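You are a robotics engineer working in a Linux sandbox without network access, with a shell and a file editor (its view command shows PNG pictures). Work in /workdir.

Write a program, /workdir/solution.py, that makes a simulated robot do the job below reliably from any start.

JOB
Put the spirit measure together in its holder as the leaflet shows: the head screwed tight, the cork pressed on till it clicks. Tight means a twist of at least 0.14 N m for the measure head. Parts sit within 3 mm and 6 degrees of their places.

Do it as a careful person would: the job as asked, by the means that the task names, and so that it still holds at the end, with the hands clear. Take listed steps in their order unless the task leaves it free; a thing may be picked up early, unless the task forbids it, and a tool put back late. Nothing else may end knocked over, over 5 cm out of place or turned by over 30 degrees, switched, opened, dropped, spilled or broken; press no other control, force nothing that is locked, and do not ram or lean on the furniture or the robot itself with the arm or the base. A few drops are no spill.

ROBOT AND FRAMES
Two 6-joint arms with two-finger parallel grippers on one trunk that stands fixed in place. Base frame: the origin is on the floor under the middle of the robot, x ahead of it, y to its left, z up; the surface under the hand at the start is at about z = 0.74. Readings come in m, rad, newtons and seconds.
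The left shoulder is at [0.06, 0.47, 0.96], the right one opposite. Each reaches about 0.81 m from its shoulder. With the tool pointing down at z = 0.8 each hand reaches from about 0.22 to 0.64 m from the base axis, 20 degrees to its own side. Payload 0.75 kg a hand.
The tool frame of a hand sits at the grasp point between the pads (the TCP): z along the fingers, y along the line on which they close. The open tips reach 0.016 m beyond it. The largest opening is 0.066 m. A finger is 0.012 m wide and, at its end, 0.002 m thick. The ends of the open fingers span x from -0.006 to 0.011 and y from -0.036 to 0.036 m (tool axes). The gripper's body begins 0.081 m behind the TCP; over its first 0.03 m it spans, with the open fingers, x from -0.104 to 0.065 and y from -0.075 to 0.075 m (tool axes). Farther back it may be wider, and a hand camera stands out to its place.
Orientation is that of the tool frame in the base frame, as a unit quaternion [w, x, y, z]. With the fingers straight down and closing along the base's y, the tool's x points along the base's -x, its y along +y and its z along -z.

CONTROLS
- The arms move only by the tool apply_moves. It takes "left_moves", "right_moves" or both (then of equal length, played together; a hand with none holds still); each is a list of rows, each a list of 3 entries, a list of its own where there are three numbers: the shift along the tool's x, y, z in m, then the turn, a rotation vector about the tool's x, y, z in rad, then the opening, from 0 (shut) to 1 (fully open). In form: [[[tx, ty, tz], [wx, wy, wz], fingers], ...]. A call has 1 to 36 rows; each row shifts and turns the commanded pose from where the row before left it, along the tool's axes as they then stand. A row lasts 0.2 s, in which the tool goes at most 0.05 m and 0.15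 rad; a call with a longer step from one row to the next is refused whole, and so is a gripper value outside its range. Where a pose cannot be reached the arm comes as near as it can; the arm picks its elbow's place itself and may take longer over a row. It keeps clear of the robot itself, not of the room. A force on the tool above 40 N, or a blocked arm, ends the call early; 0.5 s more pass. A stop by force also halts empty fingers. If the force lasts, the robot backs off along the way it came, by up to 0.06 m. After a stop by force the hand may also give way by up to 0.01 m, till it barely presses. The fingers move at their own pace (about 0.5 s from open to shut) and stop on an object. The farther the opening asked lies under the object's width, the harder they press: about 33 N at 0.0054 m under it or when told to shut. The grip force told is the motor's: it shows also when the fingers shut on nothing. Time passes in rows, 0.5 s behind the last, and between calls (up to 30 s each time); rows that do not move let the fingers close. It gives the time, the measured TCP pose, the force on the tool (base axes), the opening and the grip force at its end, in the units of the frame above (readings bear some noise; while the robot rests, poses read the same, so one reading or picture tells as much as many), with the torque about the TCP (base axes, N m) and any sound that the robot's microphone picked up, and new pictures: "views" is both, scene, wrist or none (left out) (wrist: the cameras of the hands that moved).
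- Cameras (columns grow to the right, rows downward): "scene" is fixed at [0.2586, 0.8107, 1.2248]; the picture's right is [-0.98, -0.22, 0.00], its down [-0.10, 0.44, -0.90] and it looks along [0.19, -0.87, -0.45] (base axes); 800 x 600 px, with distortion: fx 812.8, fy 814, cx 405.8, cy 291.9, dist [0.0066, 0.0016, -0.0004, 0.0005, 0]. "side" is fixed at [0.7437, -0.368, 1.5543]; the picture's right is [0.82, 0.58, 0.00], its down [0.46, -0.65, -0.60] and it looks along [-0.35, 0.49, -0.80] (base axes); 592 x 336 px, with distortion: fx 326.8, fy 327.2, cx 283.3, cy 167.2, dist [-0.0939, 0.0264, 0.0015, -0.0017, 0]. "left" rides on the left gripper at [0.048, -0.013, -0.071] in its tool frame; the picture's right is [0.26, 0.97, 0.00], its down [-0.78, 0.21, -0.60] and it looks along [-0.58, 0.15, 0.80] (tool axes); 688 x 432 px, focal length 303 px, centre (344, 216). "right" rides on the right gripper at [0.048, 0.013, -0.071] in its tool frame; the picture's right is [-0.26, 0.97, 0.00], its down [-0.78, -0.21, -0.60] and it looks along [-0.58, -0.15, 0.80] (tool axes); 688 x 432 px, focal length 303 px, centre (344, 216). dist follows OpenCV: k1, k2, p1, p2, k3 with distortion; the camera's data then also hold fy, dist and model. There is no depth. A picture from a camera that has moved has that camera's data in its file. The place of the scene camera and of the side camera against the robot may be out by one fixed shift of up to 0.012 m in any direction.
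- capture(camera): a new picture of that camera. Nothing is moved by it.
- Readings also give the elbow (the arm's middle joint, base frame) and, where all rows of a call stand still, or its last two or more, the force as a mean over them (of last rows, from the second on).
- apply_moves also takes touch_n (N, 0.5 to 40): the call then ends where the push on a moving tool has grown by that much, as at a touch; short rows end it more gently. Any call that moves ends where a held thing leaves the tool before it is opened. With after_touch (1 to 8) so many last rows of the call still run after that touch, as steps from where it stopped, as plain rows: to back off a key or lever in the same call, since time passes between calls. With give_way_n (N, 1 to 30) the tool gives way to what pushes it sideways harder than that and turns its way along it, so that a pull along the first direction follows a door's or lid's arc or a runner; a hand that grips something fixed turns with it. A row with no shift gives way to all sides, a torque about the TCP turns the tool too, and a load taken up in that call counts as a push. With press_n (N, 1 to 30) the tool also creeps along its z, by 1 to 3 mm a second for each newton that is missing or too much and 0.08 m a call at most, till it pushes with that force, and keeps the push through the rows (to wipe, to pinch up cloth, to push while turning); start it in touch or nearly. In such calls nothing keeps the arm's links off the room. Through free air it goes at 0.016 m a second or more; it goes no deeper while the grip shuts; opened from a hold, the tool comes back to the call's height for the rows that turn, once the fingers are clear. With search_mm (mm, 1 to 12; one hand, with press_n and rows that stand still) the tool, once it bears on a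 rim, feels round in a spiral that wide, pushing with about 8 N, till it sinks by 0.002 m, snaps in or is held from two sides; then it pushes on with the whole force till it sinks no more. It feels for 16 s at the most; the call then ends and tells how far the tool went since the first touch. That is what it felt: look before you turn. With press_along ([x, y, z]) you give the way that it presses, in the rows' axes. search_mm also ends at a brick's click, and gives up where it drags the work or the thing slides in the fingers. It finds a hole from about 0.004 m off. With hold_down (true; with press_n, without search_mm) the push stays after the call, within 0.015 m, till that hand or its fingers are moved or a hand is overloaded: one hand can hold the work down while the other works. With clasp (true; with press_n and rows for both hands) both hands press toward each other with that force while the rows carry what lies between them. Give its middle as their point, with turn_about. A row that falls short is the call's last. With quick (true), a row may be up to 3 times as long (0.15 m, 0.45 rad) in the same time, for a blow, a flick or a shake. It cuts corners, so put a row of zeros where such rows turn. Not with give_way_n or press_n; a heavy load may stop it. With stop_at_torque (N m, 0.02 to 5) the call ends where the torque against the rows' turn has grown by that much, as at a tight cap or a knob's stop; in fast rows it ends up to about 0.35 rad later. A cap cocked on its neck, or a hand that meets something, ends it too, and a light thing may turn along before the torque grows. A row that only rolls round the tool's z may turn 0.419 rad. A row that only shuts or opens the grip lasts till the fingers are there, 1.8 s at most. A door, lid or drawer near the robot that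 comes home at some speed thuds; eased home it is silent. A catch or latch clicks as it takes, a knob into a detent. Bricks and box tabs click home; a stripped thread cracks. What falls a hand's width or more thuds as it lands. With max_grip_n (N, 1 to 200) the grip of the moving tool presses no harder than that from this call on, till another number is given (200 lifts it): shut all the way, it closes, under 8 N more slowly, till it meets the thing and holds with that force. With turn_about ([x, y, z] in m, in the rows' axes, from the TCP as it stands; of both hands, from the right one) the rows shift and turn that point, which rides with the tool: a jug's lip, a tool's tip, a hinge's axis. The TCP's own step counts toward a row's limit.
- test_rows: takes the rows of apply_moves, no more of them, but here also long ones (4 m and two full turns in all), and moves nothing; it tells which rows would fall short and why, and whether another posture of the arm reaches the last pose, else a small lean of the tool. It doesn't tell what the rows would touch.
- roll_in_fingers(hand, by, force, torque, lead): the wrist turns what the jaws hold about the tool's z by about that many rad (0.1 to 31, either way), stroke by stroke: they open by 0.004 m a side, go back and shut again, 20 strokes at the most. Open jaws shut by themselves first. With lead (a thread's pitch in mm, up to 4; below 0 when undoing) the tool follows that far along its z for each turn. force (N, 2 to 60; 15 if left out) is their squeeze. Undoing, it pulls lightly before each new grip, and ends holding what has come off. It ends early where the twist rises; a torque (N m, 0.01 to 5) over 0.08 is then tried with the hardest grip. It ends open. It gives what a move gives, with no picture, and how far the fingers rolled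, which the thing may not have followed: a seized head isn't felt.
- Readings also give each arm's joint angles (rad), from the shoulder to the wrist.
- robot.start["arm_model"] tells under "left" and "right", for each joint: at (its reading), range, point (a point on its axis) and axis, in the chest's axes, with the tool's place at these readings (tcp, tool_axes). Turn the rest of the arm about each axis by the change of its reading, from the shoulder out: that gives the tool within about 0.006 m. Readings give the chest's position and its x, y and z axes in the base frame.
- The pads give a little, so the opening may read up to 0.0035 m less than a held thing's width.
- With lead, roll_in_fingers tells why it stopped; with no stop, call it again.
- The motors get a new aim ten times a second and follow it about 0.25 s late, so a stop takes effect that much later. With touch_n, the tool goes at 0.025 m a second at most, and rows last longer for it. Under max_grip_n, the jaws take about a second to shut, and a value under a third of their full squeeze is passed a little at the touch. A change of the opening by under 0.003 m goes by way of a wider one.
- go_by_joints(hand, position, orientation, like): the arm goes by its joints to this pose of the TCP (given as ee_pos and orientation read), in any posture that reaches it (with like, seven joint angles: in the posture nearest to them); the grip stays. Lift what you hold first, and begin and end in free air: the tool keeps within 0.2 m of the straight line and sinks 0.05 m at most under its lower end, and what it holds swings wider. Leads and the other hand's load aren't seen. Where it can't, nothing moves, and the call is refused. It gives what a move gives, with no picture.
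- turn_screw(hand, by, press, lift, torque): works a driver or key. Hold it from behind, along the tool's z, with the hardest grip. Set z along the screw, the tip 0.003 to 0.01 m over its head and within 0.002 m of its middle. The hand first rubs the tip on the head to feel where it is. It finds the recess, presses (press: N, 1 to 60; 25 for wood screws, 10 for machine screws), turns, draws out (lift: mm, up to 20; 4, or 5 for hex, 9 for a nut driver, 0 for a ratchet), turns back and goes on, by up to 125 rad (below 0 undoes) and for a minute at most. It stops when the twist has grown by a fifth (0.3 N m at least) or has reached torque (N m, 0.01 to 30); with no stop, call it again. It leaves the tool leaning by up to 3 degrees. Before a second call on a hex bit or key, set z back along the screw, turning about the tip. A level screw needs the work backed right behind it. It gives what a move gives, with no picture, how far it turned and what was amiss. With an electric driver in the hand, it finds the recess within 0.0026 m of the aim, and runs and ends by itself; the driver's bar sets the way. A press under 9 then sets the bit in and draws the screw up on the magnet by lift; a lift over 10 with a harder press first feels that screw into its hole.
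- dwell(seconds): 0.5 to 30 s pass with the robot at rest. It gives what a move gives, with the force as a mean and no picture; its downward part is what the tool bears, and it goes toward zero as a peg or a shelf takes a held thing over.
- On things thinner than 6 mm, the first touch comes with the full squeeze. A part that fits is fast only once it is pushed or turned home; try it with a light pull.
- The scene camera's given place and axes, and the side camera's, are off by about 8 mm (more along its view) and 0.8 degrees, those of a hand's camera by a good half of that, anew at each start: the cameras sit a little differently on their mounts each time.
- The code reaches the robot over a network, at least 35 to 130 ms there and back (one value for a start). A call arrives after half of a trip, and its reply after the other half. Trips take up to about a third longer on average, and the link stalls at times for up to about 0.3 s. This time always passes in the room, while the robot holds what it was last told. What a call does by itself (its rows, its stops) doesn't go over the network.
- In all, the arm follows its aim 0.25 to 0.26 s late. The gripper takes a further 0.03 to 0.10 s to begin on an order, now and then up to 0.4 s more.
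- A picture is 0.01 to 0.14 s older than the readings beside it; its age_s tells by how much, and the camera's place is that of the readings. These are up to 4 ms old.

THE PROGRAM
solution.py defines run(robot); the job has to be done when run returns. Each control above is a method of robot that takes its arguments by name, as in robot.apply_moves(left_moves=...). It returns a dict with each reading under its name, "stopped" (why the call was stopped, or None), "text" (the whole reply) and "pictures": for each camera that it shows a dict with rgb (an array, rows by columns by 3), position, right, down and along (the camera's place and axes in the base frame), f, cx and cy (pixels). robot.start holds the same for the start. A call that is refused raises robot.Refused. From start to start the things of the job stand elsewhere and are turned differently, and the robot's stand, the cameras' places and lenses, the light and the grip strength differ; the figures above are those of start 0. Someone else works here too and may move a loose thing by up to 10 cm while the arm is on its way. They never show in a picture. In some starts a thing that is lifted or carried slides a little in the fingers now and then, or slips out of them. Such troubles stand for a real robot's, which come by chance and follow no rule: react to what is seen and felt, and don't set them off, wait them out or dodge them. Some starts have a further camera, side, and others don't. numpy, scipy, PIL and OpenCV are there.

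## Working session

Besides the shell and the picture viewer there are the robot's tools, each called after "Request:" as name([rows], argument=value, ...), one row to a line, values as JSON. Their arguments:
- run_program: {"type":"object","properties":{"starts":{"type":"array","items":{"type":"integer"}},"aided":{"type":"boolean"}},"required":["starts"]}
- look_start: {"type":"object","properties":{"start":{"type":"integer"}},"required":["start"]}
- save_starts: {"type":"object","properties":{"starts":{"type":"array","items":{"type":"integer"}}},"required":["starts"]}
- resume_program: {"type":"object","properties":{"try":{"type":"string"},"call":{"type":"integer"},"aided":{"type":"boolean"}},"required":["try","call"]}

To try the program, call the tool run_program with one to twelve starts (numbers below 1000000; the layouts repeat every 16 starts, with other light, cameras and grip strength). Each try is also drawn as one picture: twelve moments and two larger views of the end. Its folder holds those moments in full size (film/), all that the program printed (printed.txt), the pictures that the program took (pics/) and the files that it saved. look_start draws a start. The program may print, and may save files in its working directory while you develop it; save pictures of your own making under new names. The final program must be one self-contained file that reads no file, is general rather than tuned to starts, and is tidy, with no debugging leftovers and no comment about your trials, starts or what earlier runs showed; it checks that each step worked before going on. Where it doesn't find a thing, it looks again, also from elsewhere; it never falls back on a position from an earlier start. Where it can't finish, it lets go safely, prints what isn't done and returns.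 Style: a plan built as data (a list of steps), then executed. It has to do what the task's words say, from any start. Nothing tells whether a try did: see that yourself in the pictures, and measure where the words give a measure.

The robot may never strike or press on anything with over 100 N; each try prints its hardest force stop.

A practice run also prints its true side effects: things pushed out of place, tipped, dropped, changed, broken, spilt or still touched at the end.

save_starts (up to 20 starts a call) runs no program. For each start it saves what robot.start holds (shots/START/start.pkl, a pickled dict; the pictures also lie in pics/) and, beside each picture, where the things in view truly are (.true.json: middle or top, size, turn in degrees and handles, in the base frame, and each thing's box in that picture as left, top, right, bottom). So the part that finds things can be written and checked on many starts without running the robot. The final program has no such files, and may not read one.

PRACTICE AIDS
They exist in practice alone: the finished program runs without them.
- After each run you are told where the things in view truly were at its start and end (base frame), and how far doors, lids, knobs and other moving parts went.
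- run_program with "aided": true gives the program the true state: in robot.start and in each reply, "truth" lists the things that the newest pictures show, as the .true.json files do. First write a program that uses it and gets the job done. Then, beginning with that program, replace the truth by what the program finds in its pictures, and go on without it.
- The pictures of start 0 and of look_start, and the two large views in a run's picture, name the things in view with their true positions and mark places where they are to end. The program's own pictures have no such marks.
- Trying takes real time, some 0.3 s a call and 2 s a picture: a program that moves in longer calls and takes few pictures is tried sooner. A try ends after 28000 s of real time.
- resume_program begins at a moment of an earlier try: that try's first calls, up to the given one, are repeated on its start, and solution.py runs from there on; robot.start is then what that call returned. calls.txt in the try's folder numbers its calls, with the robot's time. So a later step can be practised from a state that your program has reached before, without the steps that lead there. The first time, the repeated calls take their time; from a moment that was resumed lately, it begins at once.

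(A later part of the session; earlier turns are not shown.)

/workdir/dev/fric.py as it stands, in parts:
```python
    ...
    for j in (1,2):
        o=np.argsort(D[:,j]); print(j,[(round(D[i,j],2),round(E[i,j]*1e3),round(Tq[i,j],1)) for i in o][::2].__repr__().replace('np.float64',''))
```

Request:
run_program(starts=[48,49,51,52,53,54,56,59,61,62], aided=true)

```text
start 48: the program ran to its end; ended at 153 s after 68 calls; force stops 0; side effects: measure body is still touched; picture: runs/033_start48/film.png
truly, at the start (base frame, m): measure body middle [0.409, 0.341, 0.787], turned -67.0 degrees; measure spring middle [0.558, 0.085, 0.751], turned 25.0 degrees; brass plunger middle [0.582, -0.217, 0.763], turned -53.0 degrees; red seal middle [0.395, -0.237, 0.76], turned -103.0 degrees; clear chamber middle [0.614, 0.22, 0.758], turned -66.0 degrees; measure head middle [0.389, 0.236, 0.765], turned 154.0 degrees; tapered cork middle [0.536, -0.01, 0.752], turned 179.0 degrees; draining board middle [0.409, -0.177, 0.751], turned -103.0 degrees
truly, at the end (base frame, m): measure body middle [0.51, 0.242, 0.787], turned -95.0 degrees; measure spring middle [0.558, 0.085, 0.751], turned 25.0 degrees; brass plunger middle [0.582, -0.217, 0.763], turned -53.0 degrees; red seal middle [0.395, -0.237, 0.76], turned -103.0 degrees; clear chamber middle [0.614, 0.22, 0.758], turned -66.0 degrees; measure head middle [0.389, 0.236, 0.765], turned 154.0 degrees; tapered cork middle [0.536, -0.01, 0.752], turned 179.0 degrees; leaflet middle [0.78, 0.072, 0.873], turned -92.0 degrees; draining board middle [0.409, -0.177, 0.751], turned -103.0 degrees
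FAILED body the left arm does not get where it should
Stopped: the left arm does not get where it should. Not done: stand the body in the holder; drop the spring in; put the plunger in; lay the seal in; put the chamber on; put the head on; press the cork on.
The left hand stays where it is: the left arm does not get where it should.
t 152.9 cpu 70

start 49: the program ran to its end; ended at 1134 s after 669 calls; force stops 0; side effects: none; picture: runs/033_start49/film.png
truly, at the start (base frame, m): measure body middle [0.565, 0.283, 0.787], turned 50.0 degrees; measure spring middle [0.614, -0.045, 0.751], turned 178.0 degrees; brass plunger middle [0.486, -0.081, 0.763], turned 76.0 degrees; red seal middle [0.359, -0.185, 0.76], turned -111.0 degrees; clear chamber middle [0.461, 0.096, 0.758], turned -71.0 degrees; measure head middle [0.455, 0.275, 0.765], turned -10.0 degrees; tapered cork middle [0.542, -0.16, 0.752], turned 124.0 degrees; draining board middle [0.381, -0.128, 0.751], turned -111.0 degrees
truly, at the end (base frame, m): measure body middle [0.53, 0.03, 0.795], turned -90.0 degrees; measure spring middle [0.53, 0.03, 0.805], turned 165.0 degrees; brass plunger middle [0.46, -0.053, 0.746], turned -133.0 degrees; red seal middle [0.319, 0.042, 0.742], turned -111.0 degrees; clear chamber middle [0.53, 0.03, 0.812], turned 63.0 degrees; measure head middle [0.53, 0.03, 0.859], turned 40.0 degrees; tapered cork middle [0.53, 0.03, 0.871], turned -47.0 degrees; draining board middle [0.378, -0.129, 0.751], turned -112.0 degrees
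FAILED seal the seal does not stay in its place
The measure is put together.
t 1134.3 cpu 285

start 51: the program ran to its end; ended at 784 s after 308 calls; force stops 0; side effects: none; picture: runs/033_start51/film.png
truly, at the start (base frame, m): measure body middle [0.432, 0.109, 0.787], turned -108.0 degrees; measure spring middle [0.538, -0.068, 0.751], turned 67.0 degrees; brass plunger middle [0.438, -0.173, 0.763], turned -84.0 degrees; red seal middle [0.623, -0.265, 0.76], turned -86.0 degrees; clear chamber middle [0.479, 0.424, 0.758], turned -39.0 degrees; measure head middle [0.64, 0.358, 0.765], turned -75.0 degrees; tapered cork middle [0.419, -0.071, 0.752], turned -63.0 degrees; draining board middle [0.619, -0.203, 0.751], turned -86.0 degrees
truly, at the end (base frame, m): measure body middle [0.506, 0.049, 0.782], turned -88.0 degrees; measure spring middle [0.538, -0.068, 0.751], turned 67.0 degrees; brass plunger middle [0.438, -0.173, 0.763], turned -84.0 degrees; red seal middle [0.623, -0.265, 0.76], turned -86.0 degrees; clear chamber middle [0.479, 0.424, 0.758], turned -39.0 degrees; measure head middle [0.64, 0.358, 0.765], turned -75.0 degrees; tapered cork middle [0.419, -0.071, 0.752], turned -63.0 degrees; draining board middle [0.619, -0.203, 0.751], turned -86.0 degrees
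FAILED body the body is not to be seen
Stopped: the body is not to be seen. Not done: stand the body in the holder; drop the spring in; put the plunger in; lay the seal in; put the chamber on; put the head on; press the cork on.
t 783.5 cpu 384

start 52: the program ran to its end; ended at 1024 s after 589 calls; force stops 0; side effects: none; picture: runs/033_start52/film.png
truly, at the start (base frame, m): measure body middle [0.549, -0.067, 0.787], turned -38.0 degrees; measure spring middle [0.51, 0.059, 0.751], turned -137.0 degrees; brass plunger middle [0.354, -0.214, 0.763], turned -65.0 degrees; red seal middle [0.508, -0.349, 0.76], turned -92.0 degrees; clear chamber middle [0.486, 0.107, 0.758], turned 1.0 degrees; measure head middle [0.335, 0.031, 0.765], turned -39.0 degrees; tapered cork middle [0.411, -0.202, 0.752], turned 139.0 degrees; draining board middle [0.51, -0.287, 0.751], turned -92.0 degrees; leaflet middle [0.706, -0.194, 0.873], turned -89.0 degrees
truly, at the end (base frame, m): measure body middle [0.48, -0.07, 0.795], turned 90.0 degrees; measure spring middle [0.479, -0.071, 0.805], turned -178.0 degrees; brass plunger middle [0.348, 0.045, 0.746], turned 103.0 degrees; red seal middle [0.479, -0.071, 0.796], turned -117.0 degrees; clear chamber middle [0.479, -0.071, 0.817], turned -96.0 degrees; measure head middle [0.48, -0.07, 0.859], turned -38.0 degrees; tapered cork middle [0.48, -0.07, 0.871], turned -160.0 degrees; draining board middle [0.51, -0.287, 0.751], turned -92.0 degrees
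FAILED plunger the plunger does not stay in its place
The measure is put together.
t 1023.9 cpu 253

start 53: the program ran to its end; ended at 642 s after 392 calls; force stops 0; side effects: none; picture: runs/033_start53/film.png
truly, at the start (base frame, m): measure body middle [0.449, 0.067, 0.787], turned -54.0 degrees; measure spring middle [0.572, 0.006, 0.751], turned 118.0 degrees; brass plunger middle [0.359, -0.032, 0.763], turned -55.0 degrees; red seal middle [0.511, -0.34, 0.76], turned -90.0 degrees; clear chamber middle [0.564, 0.211, 0.758], turned 97.0 degrees; measure head middle [0.552, -0.099, 0.765], turned -52.0 degrees; tapered cork middle [0.374, -0.133, 0.752], turned 137.0 degrees; draining board middle [0.511, -0.278, 0.751], turned -90.0 degrees
truly, at the end (base frame, m): measure body middle [0.48, -0.02, 0.795], turned -89.0 degrees; measure spring middle [0.48, -0.02, 0.805], turned 108.0 degrees; brass plunger middle [0.429, -0.019, 0.763], turned -40.0 degrees; red seal middle [0.48, -0.019, 0.796], turned -117.0 degrees; clear chamber middle [0.48, -0.019, 0.817], turned 116.0 degrees; measure head middle [0.48, -0.02, 0.859], turned -70.0 degrees; tapered cork middle [0.48, -0.02, 0.871], turned -177.0 degrees; draining board middle [0.509, -0.278, 0.751], turned -91.0 degrees
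The measure is put together.
t 641.6 cpu 144

start 54: the program ran to its end; ended at 1474 s after 713 calls; force stops 0; side effects: none; picture: runs/033_start54/film.png
truly, at the start (base frame, m): measure body middle [0.449, 0.253, 0.787], turned -38.0 degrees; measure spring middle [0.547, -0.142, 0.751], turned -3.0 degrees; brass plunger middle [0.471, -0.157, 0.763], turned -91.0 degrees; red seal middle [0.377, -0.226, 0.76], turned -89.0 degrees; clear chamber middle [0.303, 0.133, 0.758], turned 9.0 degrees; measure head middle [0.415, 0.08, 0.765], turned 4.0 degrees; tapered cork middle [0.525, -0.227, 0.752], turned 90.0 degrees; draining board middle [0.376, -0.164, 0.751], turned -89.0 degrees; leaflet middle [0.753, 0.0, 0.873], turned -83.0 degrees
truly, at the end (base frame, m): measure body middle [0.48, -0.02, 0.795], turned -89.0 degrees; measure spring middle [0.481, -0.02, 0.805], turned 21.0 degrees; brass plunger middle [0.48, -0.021, 0.825], turned -86.0 degrees; red seal middle [0.48, -0.02, 0.796], turned -145.0 degrees; clear chamber middle [0.369, 0.096, 0.758], turned 63.0 degrees; measure head middle [0.48, -0.02, 0.859], turned -45.0 degrees; tapered cork middle [0.49, -0.188, 0.752], turned 128.0 degrees; draining board middle [0.377, -0.163, 0.751], turned -88.0 degrees
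FAILED chamber the chamber is not to be seen
FAILED cork the cork does not click
The measure is put together.
t 1474.3 cpu 539

start 56: the program ran to its end; ended at 906 s after 516 calls; force stops 0; side effects: none; picture: runs/033_start56/film.png
truly, at the start (base frame, m): measure body middle [0.357, 0.141, 0.787], turned -117.0 degrees; measure spring middle [0.346, 0.073, 0.751], turned -11.0 degrees; brass plunger middle [0.586, 0.021, 0.763], turned -2.0 degrees; red seal middle [0.374, -0.207, 0.76], turned -72.0 degrees; clear chamber middle [0.344, 0.287, 0.758], turned -179.0 degrees; measure head middle [0.461, 0.415, 0.765], turned -81.0 degrees; tapered cork middle [0.55, -0.188, 0.752], turned -112.0 degrees; blue tasting glass middle [0.53, -0.92, 0.77], turned -90.0 degrees; green tasting glass middle [0.44, -1.0, 0.77], turned -90.0 degrees
truly, at the end (base frame, m): measure body middle [0.48, 0.079, 0.795], turned -90.0 degrees; brass plunger middle [0.479, 0.08, 0.825], turned 19.0 degrees; red seal middle [0.48, 0.079, 0.796], turned -122.0 degrees; clear chamber middle [0.479, 0.08, 0.817], turned 80.0 degrees; measure head middle [0.48, 0.079, 0.859], turned 171.0 degrees; tapered cork middle [0.48, 0.079, 0.871], turned -122.0 degrees; draining board middle [0.356, -0.149, 0.751], turned -71.0 degrees
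The measure is put together.
t 906.2 cpu 182

start 59: the program ran to its end; ended at 301 s after 121 calls; force stops 0; side effects: none; picture: runs/033_start59/film.png
truly, at the start (base frame, m): measure body middle [0.519, 0.225, 0.787], turned -46.0 degrees; measure spring middle [0.519, -0.163, 0.751], turned 79.0 degrees; brass plunger middle [0.402, -0.024, 0.763], turned 98.0 degrees; red seal middle [0.405, -0.262, 0.76], turned -80.0 degrees; clear chamber middle [0.318, 0.083, 0.758], turned 131.0 degrees; measure head middle [0.564, 0.334, 0.765], turned 9.0 degrees; tapered cork middle [0.554, 0.144, 0.752], turned -160.0 degrees; draining board middle [0.394, -0.201, 0.751], turned -80.0 degrees
truly, at the end (base frame, m): measure body middle [0.464, 0.294, 0.766], turned 121.0 degrees; measure spring middle [0.519, -0.163, 0.751], turned 79.0 degrees; brass plunger middle [0.402, -0.024, 0.763], turned 98.0 degrees; red seal middle [0.405, -0.262, 0.76], turned -80.0 degrees; clear chamber middle [0.318, 0.083, 0.758], turned 131.0 degrees; measure head middle [0.564, 0.334, 0.765], turned 9.0 degrees; tapered cork middle [0.554, 0.144, 0.752], turned -160.0 degrees; draining board middle [0.394, -0.201, 0.751], turned -80.0 degrees
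FAILED body the body is not to be seen
Stopped: the body is not to be seen. Not done: stand the body in the holder; drop the spring in; put the plunger in; lay the seal in; put the chamber on; put the head on; press the cork on.
t 301.0 cpu 161

start 61: the program ran to its end; ended at 1545 s after 810 calls; force stops 0; side effects: measure head on the floor; picture: runs/033_start61/film.png
truly, at the start (base frame, m): measure body middle [0.556, 0.205, 0.787], turned -79.0 degrees; measure spring middle [0.659, -0.13, 0.751], turned 94.0 degrees; brass plunger middle [0.62, -0.298, 0.763], turned 134.0 degrees; red seal middle [0.407, -0.248, 0.76], turned -102.0 degrees; clear chamber middle [0.422, 0.202, 0.758], turned 138.0 degrees; measure head middle [0.449, 0.294, 0.765], turned -77.0 degrees; tapered cork middle [0.38, 0.102, 0.752], turned 0.0 degrees; draining board middle [0.419, -0.188, 0.751], turned -102.0 degrees
truly, at the end (base frame, m): measure body middle [0.569, 0.121, 0.765], turned -43.0 degrees; measure spring middle [0.532, 0.136, 0.746], turned 166.0 degrees; brass plunger middle [0.481, 0.09, 0.754], turned -180.0 degrees; red seal middle [0.445, 0.086, 0.749], turned -107.0 degrees; clear chamber middle [0.519, -0.02, 0.761], turned 68.0 degrees; measure head middle [0.902, 1.056, 0.026], turned -153.0 degrees; tapered cork middle [0.37, 0.107, 0.752], turned -20.0 degrees; draining board middle [0.42, -0.187, 0.751], turned -101.0 degrees
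FAILED plunger the plunger is not to be seen
FAILED seal the seal is not to be seen
FAILED chamber the chamber is not to be seen
FAILED head the head is not to be seen
Stopped: the head is not to be seen. Not done: put the head on; press the cork on.
t 1544.8 cpu 540

start 62: the program ran to its end; ended at 440 s after 207 calls; force stops 0; side effects: none; picture: runs/033_start62/film.png
truly, at the start (base frame, m): measure body middle [0.567, -0.02, 0.787], turned -153.0 degrees; measure spring middle [0.535, -0.107, 0.751], turned -6.0 degrees; brass plunger middle [0.477, -0.124, 0.771], turned -176.0 degrees; red seal middle [0.532, -0.387, 0.76], turned -102.0 degrees; clear chamber middle [0.436, 0.139, 0.758], turned 10.0 degrees; measure head middle [0.684, 0.147, 0.765], turned -65.0 degrees; tapered cork middle [0.616, -0.142, 0.752], turned 104.0 degrees; draining board middle [0.545, -0.327, 0.751], turned -102.0 degrees
truly, at the end (base frame, m): measure body middle [0.613, -0.085, 0.765], turned -67.0 degrees; measure spring middle [0.363, 0.0, 0.751], turned 75.0 degrees; brass plunger middle [0.362, -0.082, 0.763], turned -136.0 degrees; red seal middle [0.532, -0.387, 0.76], turned -102.0 degrees; clear chamber middle [0.436, 0.139, 0.758], turned 10.0 degrees; measure head middle [0.684, 0.147, 0.765], turned -65.0 degrees; tapered cork middle [0.616, -0.142, 0.752], turned 104.0 degrees; draining board middle [0.545, -0.327, 0.751], turned -102.0 degrees
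FAILED body the body does not stay in its place
Stopped: the body does not stay in its place. Not done: stand the body in the holder; drop the spring in; put the plunger in; lay the seal in; put the chamber on; put the head on; press the cork on.
t 440.0 cpu 157
```

```bash
cd /workdir/runs; for d in 033_*; do echo "== $d"; grep -E '^(DROP|TAKE|LOST|SLIP|BAD|PUT|  in |find|STOP|FAILED|   REST|SEATED|  grip .* False|  creep blocked| \[)' $d/log.txt | sed -e 's/np.float64//g; s/np.str_//g; s/array//; s/Traceback.*//; s/stopped in row//; s/; the commanded.*//' | python -c "
import sys,re
o=[]
for l in sys.stdin:
    l=re.sub(r'(\d\.\d\d)\d{3,}',r'\1',l.strip()); l=re.sub(r' +',' ',l)
    if l.startswith('in '): l=l[3]
    if l.startswith('DROPS') or l.startswith('SLIP'): continue
    if l.startswith('SEATED'): l=l[:40]
    if l.startswith('TAKE'): l='\n  '+l[5:].replace('lean ','').replace('tilt ','').split(' cost')[0]
    o.append(l[:75])
print(' |'.join(o)[:2300])"; done
```

```text
== 033_start48

  body left 0.0 0.23 |FAILED body the left arm does not get where it should |REST body [0.483, 0.078, 0.807] yaw -95.0 tilt 3
== 033_start49

  body left 0.0 0.48 |LOST body |REST body [0.577, 0.233, 0.787] yaw 49.0 tilt 0 |find again body [(0.56), (0.16)] [[0. 0. 1. ] |[0.576 0.2386 0.74 ]] |
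  body left 0.0 0.48 |DROPPED body [0.5671 0.1624 0.8655] |LOST body |REST body [0.516, 0.224, 0.765] yaw 55.0 tilt 69 |find again body [(0.23), (0.51)] [[-0.7682 0.5278 0.3624] |[ 0.5516 0.2039 0.7484]] |
  body left 1.2 0.73 |T |SEATED (([ 0.3, -0. , -0.6]), 0.01) |
  spring right 0.0 0.73 |T |SEATED None |
  plunger right 0.0 0.73 |DROPPED plunger [0.5183 0.0021 0.901 ] |SEATED (([-2.4, -2.2, -6.7]), 0.01) |
  seal right 0.0 0.6 |F |BAD GRIP the seal sits badly in the hand |creep blocked 3.2 |PUT DOWN seal [0.3182 0.04 0.7546] [ 0.1636 -0.6487] |
  seal left 0.0 0.48 |grip seal False 0.063 0.7 |LOST seal |REST seal [0.319, 0.042, 0.742] yaw -111.0 tilt 0 |find again seal [(0.82), (0.82)] [[0. 0. 1. ] |[0.3174 0.0454 0.74 ]] |
  seal left 0.0 0.48 |grip seal False 0.0638 2.2 |LOST seal |REST seal [0.319, 0.042, 0.742] yaw -111.0 tilt 0 |find again seal [(0.78), (0.78)] [[0. 0. 1. ] |[0.3192 0.0453 0.74 ]] |
  seal left 0.0 0.48 |grip seal False 0.0633 0.6 |LOST seal |REST seal [0.319, 0.042, 0.742] yaw -111.0 tilt 0 |find again seal [(0.79), (0.72)] [[0. 0. 1. ] |[0.3193 0.0454 0.74 ]] |
  seal left 0.0 0.48 |creep blocked 4.0 |grip seal False 0.0627 0.0 |LOST seal |REST seal [0.319, 0.042, 0.742] yaw -111.0 tilt 0 |find again seal [(0.80), (0.79)] [[0. 0. 1. ] |[0.3192 0.0454 0.74 ]] |
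  seal left 0.0 0.48 |grip seal False 0.063 0.5 |LOST seal |REST seal [0.319, 0.042, 0.742] yaw -111.0 tilt 0 |find again seal [(0.78), (0.77)] [[0. 0. 1. ] |[0.3193 0.0435 0.74 ]] |
  seal left 0.0 0.48 |grip seal False 0.0619 0.1 |LOST seal |REST seal [0.319, 0.042, 0.742] yaw -111.0 tilt 0 |find again seal [(0.81), (0.81)] [[0. 0. 1. ] |[0.3193 0.0453 0.74 ]] |
  seal left 0.0 0.48 |grip seal False 0.063 0.3 |LOST seal |REST seal [0.319, 0.042, 0.742] yaw -111.0 tilt 0 |find again seal [(0.82), (0.82)] [[0. 0. 1. ] |[0.3194 0.0451 0.74 ]] |FAILED seal the seal does not stay in its place |REST seal [0.319, 0.042, 0.742] yaw -111.0 tilt 0 |
  chamber left 0.0 0.48 |DROPPED chamber [0.4878 0.078 0.9116] |LOST chamber |REST chamber [0.298, 0.201, 0.758] yaw -17.0 tilt 0 |find again chamber [(0.15), (0.27)] [[-0.0908 0.9959 0.
== 033_start51

  body left 0.0 0.48 |DROPPED body [0.4973 0.0516 0.8855] |SEATED None |LOST body |REST body [0.506, 0.049, 0.782] yaw -88.0 tilt 40 |find again body [(0.20), (0.26)] [[0.9319 0.0183 0.3624] |[0.4754 0.0305 0.7484]] |find again body [(0.27), (0.38)] [[0.9309 0.0468 0.3624] |[0.4849 0.0172 0.7484]] |
  body left 1.2 1.95 |LOST body |REST body [0.506, 0.049, 0.782] yaw -88.0 tilt 40 |find again body [(0.29), (0.22)] [[0. 0. 1. ] |[0.4769 0.0512 0.74 ]] |find again body [(0.25), (0.31)] [[ 0.9313 -0.0382 0.3624] |[ 0.691 0.0759 0.7484]] |find again body [(0.24), (0.35)] [[ 0.9296 -0.0668 0.3624] |[ 0.6916 0.0569 0.7484]] |LOST body |REST body [0.506, 0.049, 0.782] yaw -88.0 tilt 40 |find again body [(0.23), (0.25)] [[0. 0. 1. ] |[0.7476 0.1469 0.74 ]] |find again body [(0.25), (0.35)] [[ 0.9319 -0.0161 0.3624] |[ 0.692 0.097 0.7484]] |LOST body |REST body [0.506, 0.049, 0.782] yaw -88.0 tilt 40 |find again body [(0.20), (0.26)] [[ 0.9288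 -0.0774 0.3624] |[ 0.6899 0.0539 0.7484]] |find again body [(0.28), (0.31)] [[0. 0. 1. ] |[0.694 0. 0.74 ]] |find again body [(0.31), (0.30)] [[0. 0. 1. ] |[0.698 0.014 0.74 ]] |LOST body |REST body [0.506, 0.049, 0.782] yaw -88.0 tilt 40 |find again body [(0.21), (0.26)] [[ 0.9294 -0.07 0.3624] |[ 0.6927 0.0689 0.7484]] |find again body [(0.24), (0.28)] [[ 0.9296 -0.0672 0.3624] |[ 0.6769 -0.0945 0.7484]] |find again body [(0.25), (0.31)] [[ 0.9292 -0.0723 0.3624] |[ 0.6882 0.0456 0.7484]] |FAILED body the body is not to be seen |REST body [0.506, 0.049, 0.782] yaw -88.0 tilt 40
== 033_start52

  body right 0.0 0.48 |DROPPED body [ 0.5142 -0.0659 0.8825] |SEATED (([-6.7, 2.3, 7.8]), 0.1) |
  body right 0.1 0.23 |LOST body |REST body [0.542, -0.122, 0.765] yaw -3.0 tilt 69 |find again body [(0.19), (0.57)] [[-0.0604 -0.9301 0.3624] |[ 0.5343 -0.0761 0.7484]] |
  body right 1.2 0.6 |T |SEATED (([-0.1, -0.4, -0.8]), 0.01) |
  spring right 0.0 0.6 |T |SEATED None |
  plunger right 0.0 0.35 |DROPPED plunger [ 0.4207 -0.1234 0.8809] |LOST plunger |REST plunger [0.408, -0.183, 0.746] yaw -127.0 tilt 90 |find again plunger [(0.10), (0.35)] [[ 0.8121 -0.5835 0.0008] |[ 0.3812 -0.1673 0.7458]] |LOST plunger |REST plunger [0.408, -0.183, 0.746] yaw -127.0 tilt 90 |find again plunger [(0.11), (0.35)] [[ 0.8003 -0.5996 0.0008] |[ 0.38 -0.1669 0.7458]] |LOST plunger |REST plunger [0.408, -0.183, 0.746] yaw -127.0 tilt 90 |find again plunger [(0.13), (0.40)] [[ 0.7996 -0.6005 0.0008] |[ 0.3794 -0.1671 0.7458]] |LOST plunger |REST plunger [0.408, -0.183, 0.746] yaw -127.0 tilt 90 |find again plunger [(0.13), (0.40)] [[ 0.7938 -0.6082 0.0008] |[ 0.3799 -0.1669 0.7458]] |LOST plunger |REST plunger [0.408, -0.183, 0.746] yaw -127.0 tilt 90 |find again plunger [(0.08), (0.39)] [[ 0.7895 -0.6137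 0.0008] |[ 0.38 -0.1668 0.7458]] |LOST plunger |REST plunger [0.408, -0.183, 0.746] yaw -127.0 tilt 90 |find again plunger [(0.19), (0.36)] [[ 0.7928 -0.6095 0.0008] |[ 0.3795 -0.1674 0.7458]] |LOST plunger |REST plunger [0.408, -0.183, 0.746] yaw -127.0 tilt 90 |find again plunger [(0.10), (0.44)] [[ 0.7937 -0.6083 0.0008] |[ 0.3786 -0.1661 0.7458]] |LOST plunger |REST plunger [0.408, -0.183, 0.746] yaw -127.0 tilt 90 |find again plunger [(0.15), (0.35)] [[ 0.7956 -0.6059 0.0008] |[ 0.3792 -0.1673 0.7458]] |FAILED plunger the plunger does not stay in its place |REST plunger [0.408, -0.183, 0.746] yaw -127.0 tilt 90 |
  seal right 0.0 0.23 |T |SEATED (([-0.3, -0.5, -0. ]), 0.01) |
  chamber left 0.0 0.6 |DROPPED chamber [0.478 0.0008 0.8893] |LOST chamber |REST chamber [0.499, 0.015, 0.761] yaw 15.0 tilt 90 |find again chamber [(0.27), (0.47)] [[-0.2651 0.9642 0.0008] |[ 0.4938 0.0001 0.761 ]] |
  chamber left 1.57 0.98 |T |SEATED (([ 1. , -0.6, 0.6]), 0.0) |
  head right 0.0 0.35 |T |SEATED (([ 0.5, 0.1, -0.2]), 0.01) |
  cork right 0.0 0.35 |LOST cork |REST cork [0.404, -0.212
== 033_start53

  body left 0.0 0.48 |T |SEATED (([-0.3, -0.5, -0.6]), 0.02) |
  spring left 0.0 0.85 |T |SEATED None |
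  plunger right 0.0 0.35 |DROPPED plunger [ 0.4446 -0.0155 0.8979] |SEATED (([ 1.4, -0.9, -3.5]), 0.01) |
  seal right 0.0 0.35 |T |SEATED (([ 0.8, -0.1, -0.1]), 0.01) |
  chamber left 0.0 0.48 |DROPPED chamber [0.5461 0.1166 0.8488] |LOST chamber |REST chamber [0.562, 0.109, 0.761] yaw 55.0 tilt 90 |find again chamber [(0.19), (0.46)] [[-0.8155 0.5788 0.0008] |[ 0.5772 0.1001 0.761 ]] |
  chamber left 1.57 2.02 |STOP left 9 (left hand): the held thing left the tool |LOST chamber |REST chamber [0.603, 0.176, 0.758] yaw 144.0 tilt 180 |find again chamber [(0.53), (0.25)] [[0. 0. 1. ] |[0.6036 0.1767 0.74 ]] |
  chamber left 0.0 0.6 |T |SEATED (([0.6, 0.4, 0.5]), 0.0) |
  head right 0.0 0.48 |DROPPED head [ 0.4814 -0.0179 0.9088] |SEATED (([0.2, 0.2, 0.4]), 0.01) |
  cork right 0.0 0.48 |DROPPED cork [ 0.4226 -0.0892 0.8729] |LOST cork |REST cork [0.411, -0.1, 0.752] yaw 122.0 tilt 0 |find again cork [(0.72), (0.38)] [[ 0. 0. 1. ] |[ 0.4128 -0.099 0.74 ]] |
  cork right 0.0 0.48 |T |SEATED (([ 0.1, 0.1, -0.4]), 0.01)
== 033_start54

  body left 0.0 0.6 |STOP left 12 (left hand): the held thing left the tool |SEATED None |LOST body |REST body [0.486, 0.09, 0.787] yaw -82.0 tilt 0 |find again body [(0.48), (0.27)] [[0. 0. 1. ] |[0.4836 0.083 0.74 ]] |
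  body left 0.0 0.48 |T |SEATED (([ 0.6, -0.7, -1.2]), 0.02) |
  spring right 0.0 0.35 |T |SEATED None |
  plunger right 0.0 0.35 |DROPPED plunger [ 0.4802 -0.0754 0.8939] |LOST plunger |REST plunger [0.484, -0.083, 0.763] yaw -61.0 tilt 0 |find again plunger [(0.60), (0.25)] [[ 0. 0. 1. ] |[ 0.4803 -0.0902 0.74 ]] |
  plunger right 0.0 0.35 |T |SEATED (([ 0.5, -0.5, -0.7]), 0.01) |
  seal right 0.0 0.35 |T |SEATED (([-0.4, -0.1, -0.1]), 0.01) |
  chamber left 0.0 0.6 |DROPPED chamber [0.3921 0.0615 0.8622] |LOST chamber |REST chamber [0.366, 0.097, 0.766] yaw 57.0 tilt 35 |find again chamber [(0.21), (0.26)] [[ 0.9999 0.016 0.0008] |[ 0.2995 -0.0986 0.761 ]] |find again chamber [(0.26), (0.25)] [[0. 0. 1. ] |[0.36 0.095 0.74 ]] |find again chamber [(0.28), (0.35)] [[ 0.9999 0.015 0.0008] |[ 0.3002 -0.1713 0.761 ]] |
  chamber right 1.57 0.98 |LOST chamber |REST chamber [0.366, 0.097, 0.766] yaw 57.0 tilt 35 |find again chamber [(0.15), (0.23)] [[-0.1852 -0.9827 0.0008] |[ 0.4585 -0.0484 0.769 ]] |find again chamber [(0.25), (0.29)] [[-1. -0.0067 0.0008] |[ 0.4825 -0.0673 0.769 ]] |find again chamber [(0.26), (0.32)] [[-1. -0.0033 0.0008] |[ 0.4449 -0.2033 0.761 ]] |FAILED chamber the chamber is not to be seen |REST chamber [0.366, 0.097, 0.766] yaw 57.0 tilt 35 |
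  head left 0.0 0.48 |DROPPED head [ 0.4763 -0.028 0.9393] |SEATED (([ 1.6, 3.7, -1.4]), 0.01) |
  head right 0.01 0.35 |T |SEATED (([ 0.1, -0.1, 0.1]), 0.01) |
  cork right 0.0 0.35 |DROPPED cork [ 0.5206 -0.1564 0.8492] |LOST cork |REST cork [0.49, -0.188, 0.752] yaw 128.0 tilt 99 |find again cork [(0.29), (0.30)] [[ 0. 0. 1. ] |[ 0.4857 -0.1957 0.74 ]] |find again cork [(0.27), (0.48)] [[-0.8512 -0.5189 -0.0791] |[ 0.4946 -0.1887 0.7523]] |LOST cork |REST cork [0.49, -0.188, 0.752] yaw 128.0 tilt 99 |find again cork [(0.21), (0.23)] [[ 0. 0. 1. ] |[ 0.4846 -0.1912 0.74 ]] |find again cork [(0.26), (0.46)] [[-0.8623 -0.5002 -0.0791] |[ 0.4933 -0.1891 0.7523]] |LOST cork |REST cork [0.49, -0.188, 0.752] yaw 128.0 tilt 99 |find again cork [(0.25), (0.50)] [[-0.8596 -0.5048 -0.0791] 
== 033_start56

  body left 0.0 0.23 |T |SEATED (([-0.1, 0.1, -1. ]), 0.01) |
  spring left 0.0 0.23 |LOST spring |REST spring [0.346, 0.073, 0.751] yaw -11.0 tilt 0 |find again spring [(0.42), (0.31)] [[0. 0. 1. ] |[0.3466 0.069 0.74 ]] |
  spring left 0.0 0.23 |DROPPED spring [0.4404 0.0673 0.877 ] |SEATED None |find again spring [(0.50), (0.30)] [[0. 0. 1. ] |[0.4153 0.0668 0.74 ]] |
  spring left 0.0 0.35 |T |SEATED None |
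  plunger right 0.0 0.98 |T |SEATED (([-0.3, -0.2, -0.8]), 0.0) |
  seal right 0.0 0.73 |T |SEATED (([ 0.1, -1. , -0. ]), 0.01) |
  chamber left 0.0 0.35 |DROPPED chamber [0.4393 0.1548 0.8673] |LOST chamber |REST chamber [0.375, 0.193, 0.758] yaw 138.0 tilt 0 |find again chamber [(0.65), (0.24)] [[0. 0. 1. ] |[0.377 0.1897 0.74 ]] |
  chamber left 0.0 0.35 |T |SEATED (([-0.4, 0.5, 0.5]), 0.0) |
  head left 0.0 0.23 |DROPPED head [0.4977 0.1194 0.9 ] |LOST head |REST head [0.49, 0.242, 0.765] yaw -138.0 tilt 0 |find again head [(0.49), (0.27)] [[0. 0. 1. ] |[0.4917 0.2371 0.74 ]] |
  head left 0.0 0.23 |T |SEATED (([-0. , 0.2, -0.4]), 0.01) |
  cork right 0.0 0.73 |DROPPED cork [0.5066 0.0215 0.9136] |LOST cork |REST cork [0.518, 0.005, 0.752] yaw -73.0 tilt 0 |find again cork [(0.70), (0.35)] [[0. 0. 1. ] |[0.5193 0.0017 0.74 ]] |
  cork right 0.0 0.73 |LOST cork |REST cork [0.469, -0.06, 0.752] yaw -70.0 tilt 0 |find again cork [(0.72), (0.37)] [[ 0. 0. 1. ] |[ 0.4705 -0.0638 0.74 ]] |
  cork right 0.0 0.73 |T |SEATED (([ 0. , -0. , -0.5]), 0.0)
== 033_start59

  body left 0.0 0.23 |STOP left 8 (left hand): the held thing left the tool |LOST body |REST body [0.464, 0.294, 0.766] yaw 121.0 tilt 99 |find again body [(0.21), (0.25)] [[ 0.932 -0.0011 0.3624] |[ 0.4477 0.088 0.7564]] |find again body [(0.20), (0.28)] [[ 0.9081 0.2097 0.3624] |[ 0.6828 -0.175 0.7484]] |find again body [(0.22), (0.25)] [[ 0. 0. 1. ] |[ 0.708 -0.238 0.74 ]] |FAILED body the body is not to be seen |REST body [0.464, 0.294, 0.766] yaw 121.0 tilt 99
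== 033_start61

  body left 0.0 0.35 |DROPPED body [0.4804 0.0761 0.8987] |SEATED (([ 0.3, -1.1, -0.6]), 0.04) |
  spring right 0.0 0.73 |DROPPED spring [ 0.6184 -0.0787 0.8546] |LOST spring |REST spring [0.641, -0.099, 0.751] yaw 95.0 tilt 0 |find again spring [(0.29), (0.30)] [[ 0. 0. 1. ] |[ 0.6384 -0.1009 0.74 ]] |find again spring [(0.39), (0.34)] [[ 0. 0. 1. ] |[ 0.638 -0.1 0.74 ]] |
  spring right 0.0 0.73 |T |SEATED None |
  plunger right 0.0 0.73 |DROPPED plunger [ 0.5838 -0.1436 0.8423] |LOST plunger |REST plunger [0.605, -0.151, 0.746] yaw 132.0 tilt 90 |find again plunger [(0.09), (0.37)] [[ 0.754 0.6569 0.0008] |[ 0.5857 -0.1671 0.7458]] |
  plunger right 1.57 2.02 |PUT DOWN plunger [ 0.5445 -0.3483 0.7419] [0.4603 0.796 ] |
  plunger right 0.0 0.73 |LOST plunger |REST plunger [0.558, -0.331, 0.746] yaw 150.0 tilt 90 |find again plunger [(0.12), (0.44)] [[ 0.4952 0.8688 0.0008] |[ 0.5436 -0.3515 0.7458]] |
  plunger right 1.57 1.23 |T |SEATED None |LOST plunger |REST plunger [0.478, 0.076, 0.771] yaw 165.0 tilt 0 |find again plunger [(0.12), (0.17)] [[-0.9999 0.016 0.0008] |[ 0.4942 0.0279 0.7538]] |find again plunger [(0.12), (0.15)] [[0.9983 0.0578 0.0008] |[0.4489 0.0562 0.7538]] |find again plunger [(0.12), (0.19)] [[-0.2104 -0.9776 0.0008] |[ 0.715 0.3464 0.7458]] |FAILED plunger the plunger is not to be seen |REST plunger [0.478, 0.076, 0.771] yaw 165.0 tilt 0 |
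  seal right 0.0 0.6 |T |SEATED None |LOST seal |REST seal [0.485, 0.133, 0.753] yaw 150.0 tilt 148 |find again seal [(0.27), (0.53)] [[0.0115 0.5361 0.8441] |[0.4839 0.1303 0.7505]] |
  seal left 0.57 0.1 |T |SEATED None |LOST seal |REST seal [0.48, 0.081, 0.762] yaw 172.0 tilt 180 |find again seal [(0.18), (0.25)] [[-0.5686 -0.1244 0.8131] |[ 0.4821 0.1081 0.7554]] |find again seal [(0.13), (0.17)] [[ 0.9449 -0.1887 0.2675] |[ 0.3714 -0.1981 0.7585]] |find again seal [(0.16), (0.31)] [[ 0.8507 -0.1309 0.509 ] |[ 0.4507 0.0868 0.7652]] |FAILED seal the seal is not to be seen |REST seal [0.473, 0.084, 0.762] yaw -162.0 tilt 180 |
  chamber left 0.0 0.23 |DROPPED chamber [0.4467 0.1551 0.8707] |LOST chamber |REST chamber [0.421, 0.187, 0.758] yaw 144.0 tilt 0 |find again chamber [(0.66), (0.24)] [[0. 0. 1. ] |[0.4193 0.185 0.74 ]] |
  chamber left 0.0 0.23 |T |SEATED (([0.7, 0.4, 9.2]), 0.16) |
  ch
== 033_start62

  spring right 0.0 0.35 |PUT DOWN spring [0.3606 0.0004 0.739 ] [0.0046 0.0093] |
  plunger right 0.0 0.23 |PUT DOWN plunger [ 0.3597 -0.0798 0.739 ] [-0.0009 -0.0096] |
  body right 0.0 0.6 |DROPPED body [ 0.5163 -0.0841 0.8854] |SEATED (([-0.4, -2.8, 0.8]), 0.16) |
  body right 0.16 0.35 |LOST body |REST body [0.613, -0.085, 0.765] yaw -67.0 tilt 69 |find again body [(0.22), (0.53)] [[ 0.8591 0.3615 0.3624] |[ 0.566 -0.0921 0.7484]] |
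  body right 1.2 1.95 |LOST body |REST body [0.613, -0.085, 0.765] yaw -67.0 tilt 69 |find again body [(0.16), (0.48)] [[ 0.8541 0.373 0.3624] |[ 0.5698 -0.0992 0.7484]] |
  body right 1.2 1.95 |LOST body |REST body [0.613, -0.085, 0.765] yaw -67.0 tilt 69 |find again body [(0.22), (0.52)] [[ 0.8548 0.3715 0.3624] |[ 0.569 -0.0986 0.7484]] |
  body right 1.2 1.95 |LOST body |REST body [0.613, -0.085, 0.765] yaw -67.0 tilt 69 |find again body [(0.20), (0.50)] [[ 0.8624 0.3535 0.3624] |[ 0.5696 -0.0985 0.7484]] |
  body right 1.2 1.95 |LOST body |REST body [0.613, -0.085, 0.765] yaw -67.0 tilt 69 |find again body [(0.22), (0.55)] [[ 0.8552 0.3705 0.3624] |[ 0.5697 -0.0997 0.7484]] |
  body right 1.2 1.95 |LOST body |REST body [0.613, -0.085, 0.765] yaw -67.0 tilt 69 |find again body [(0.20), (0.53)] [[ 0.8611 0.3567 0.3624] |[ 0.5693 -0.0989 0.7484]] |
  body right 1.2 1.95 |LOST body |REST body [0.613, -0.085, 0.765] yaw -67.0 tilt 69 |find again body [(0.21), (0.52)] [[ 0.8556 0.3697 0.3624] |[ 0.5696 -0.0994 0.7484]] |FAILED body the body does not stay in its place |REST body [0.613, -0.085, 0.765] yaw -67.0 tilt 69
```

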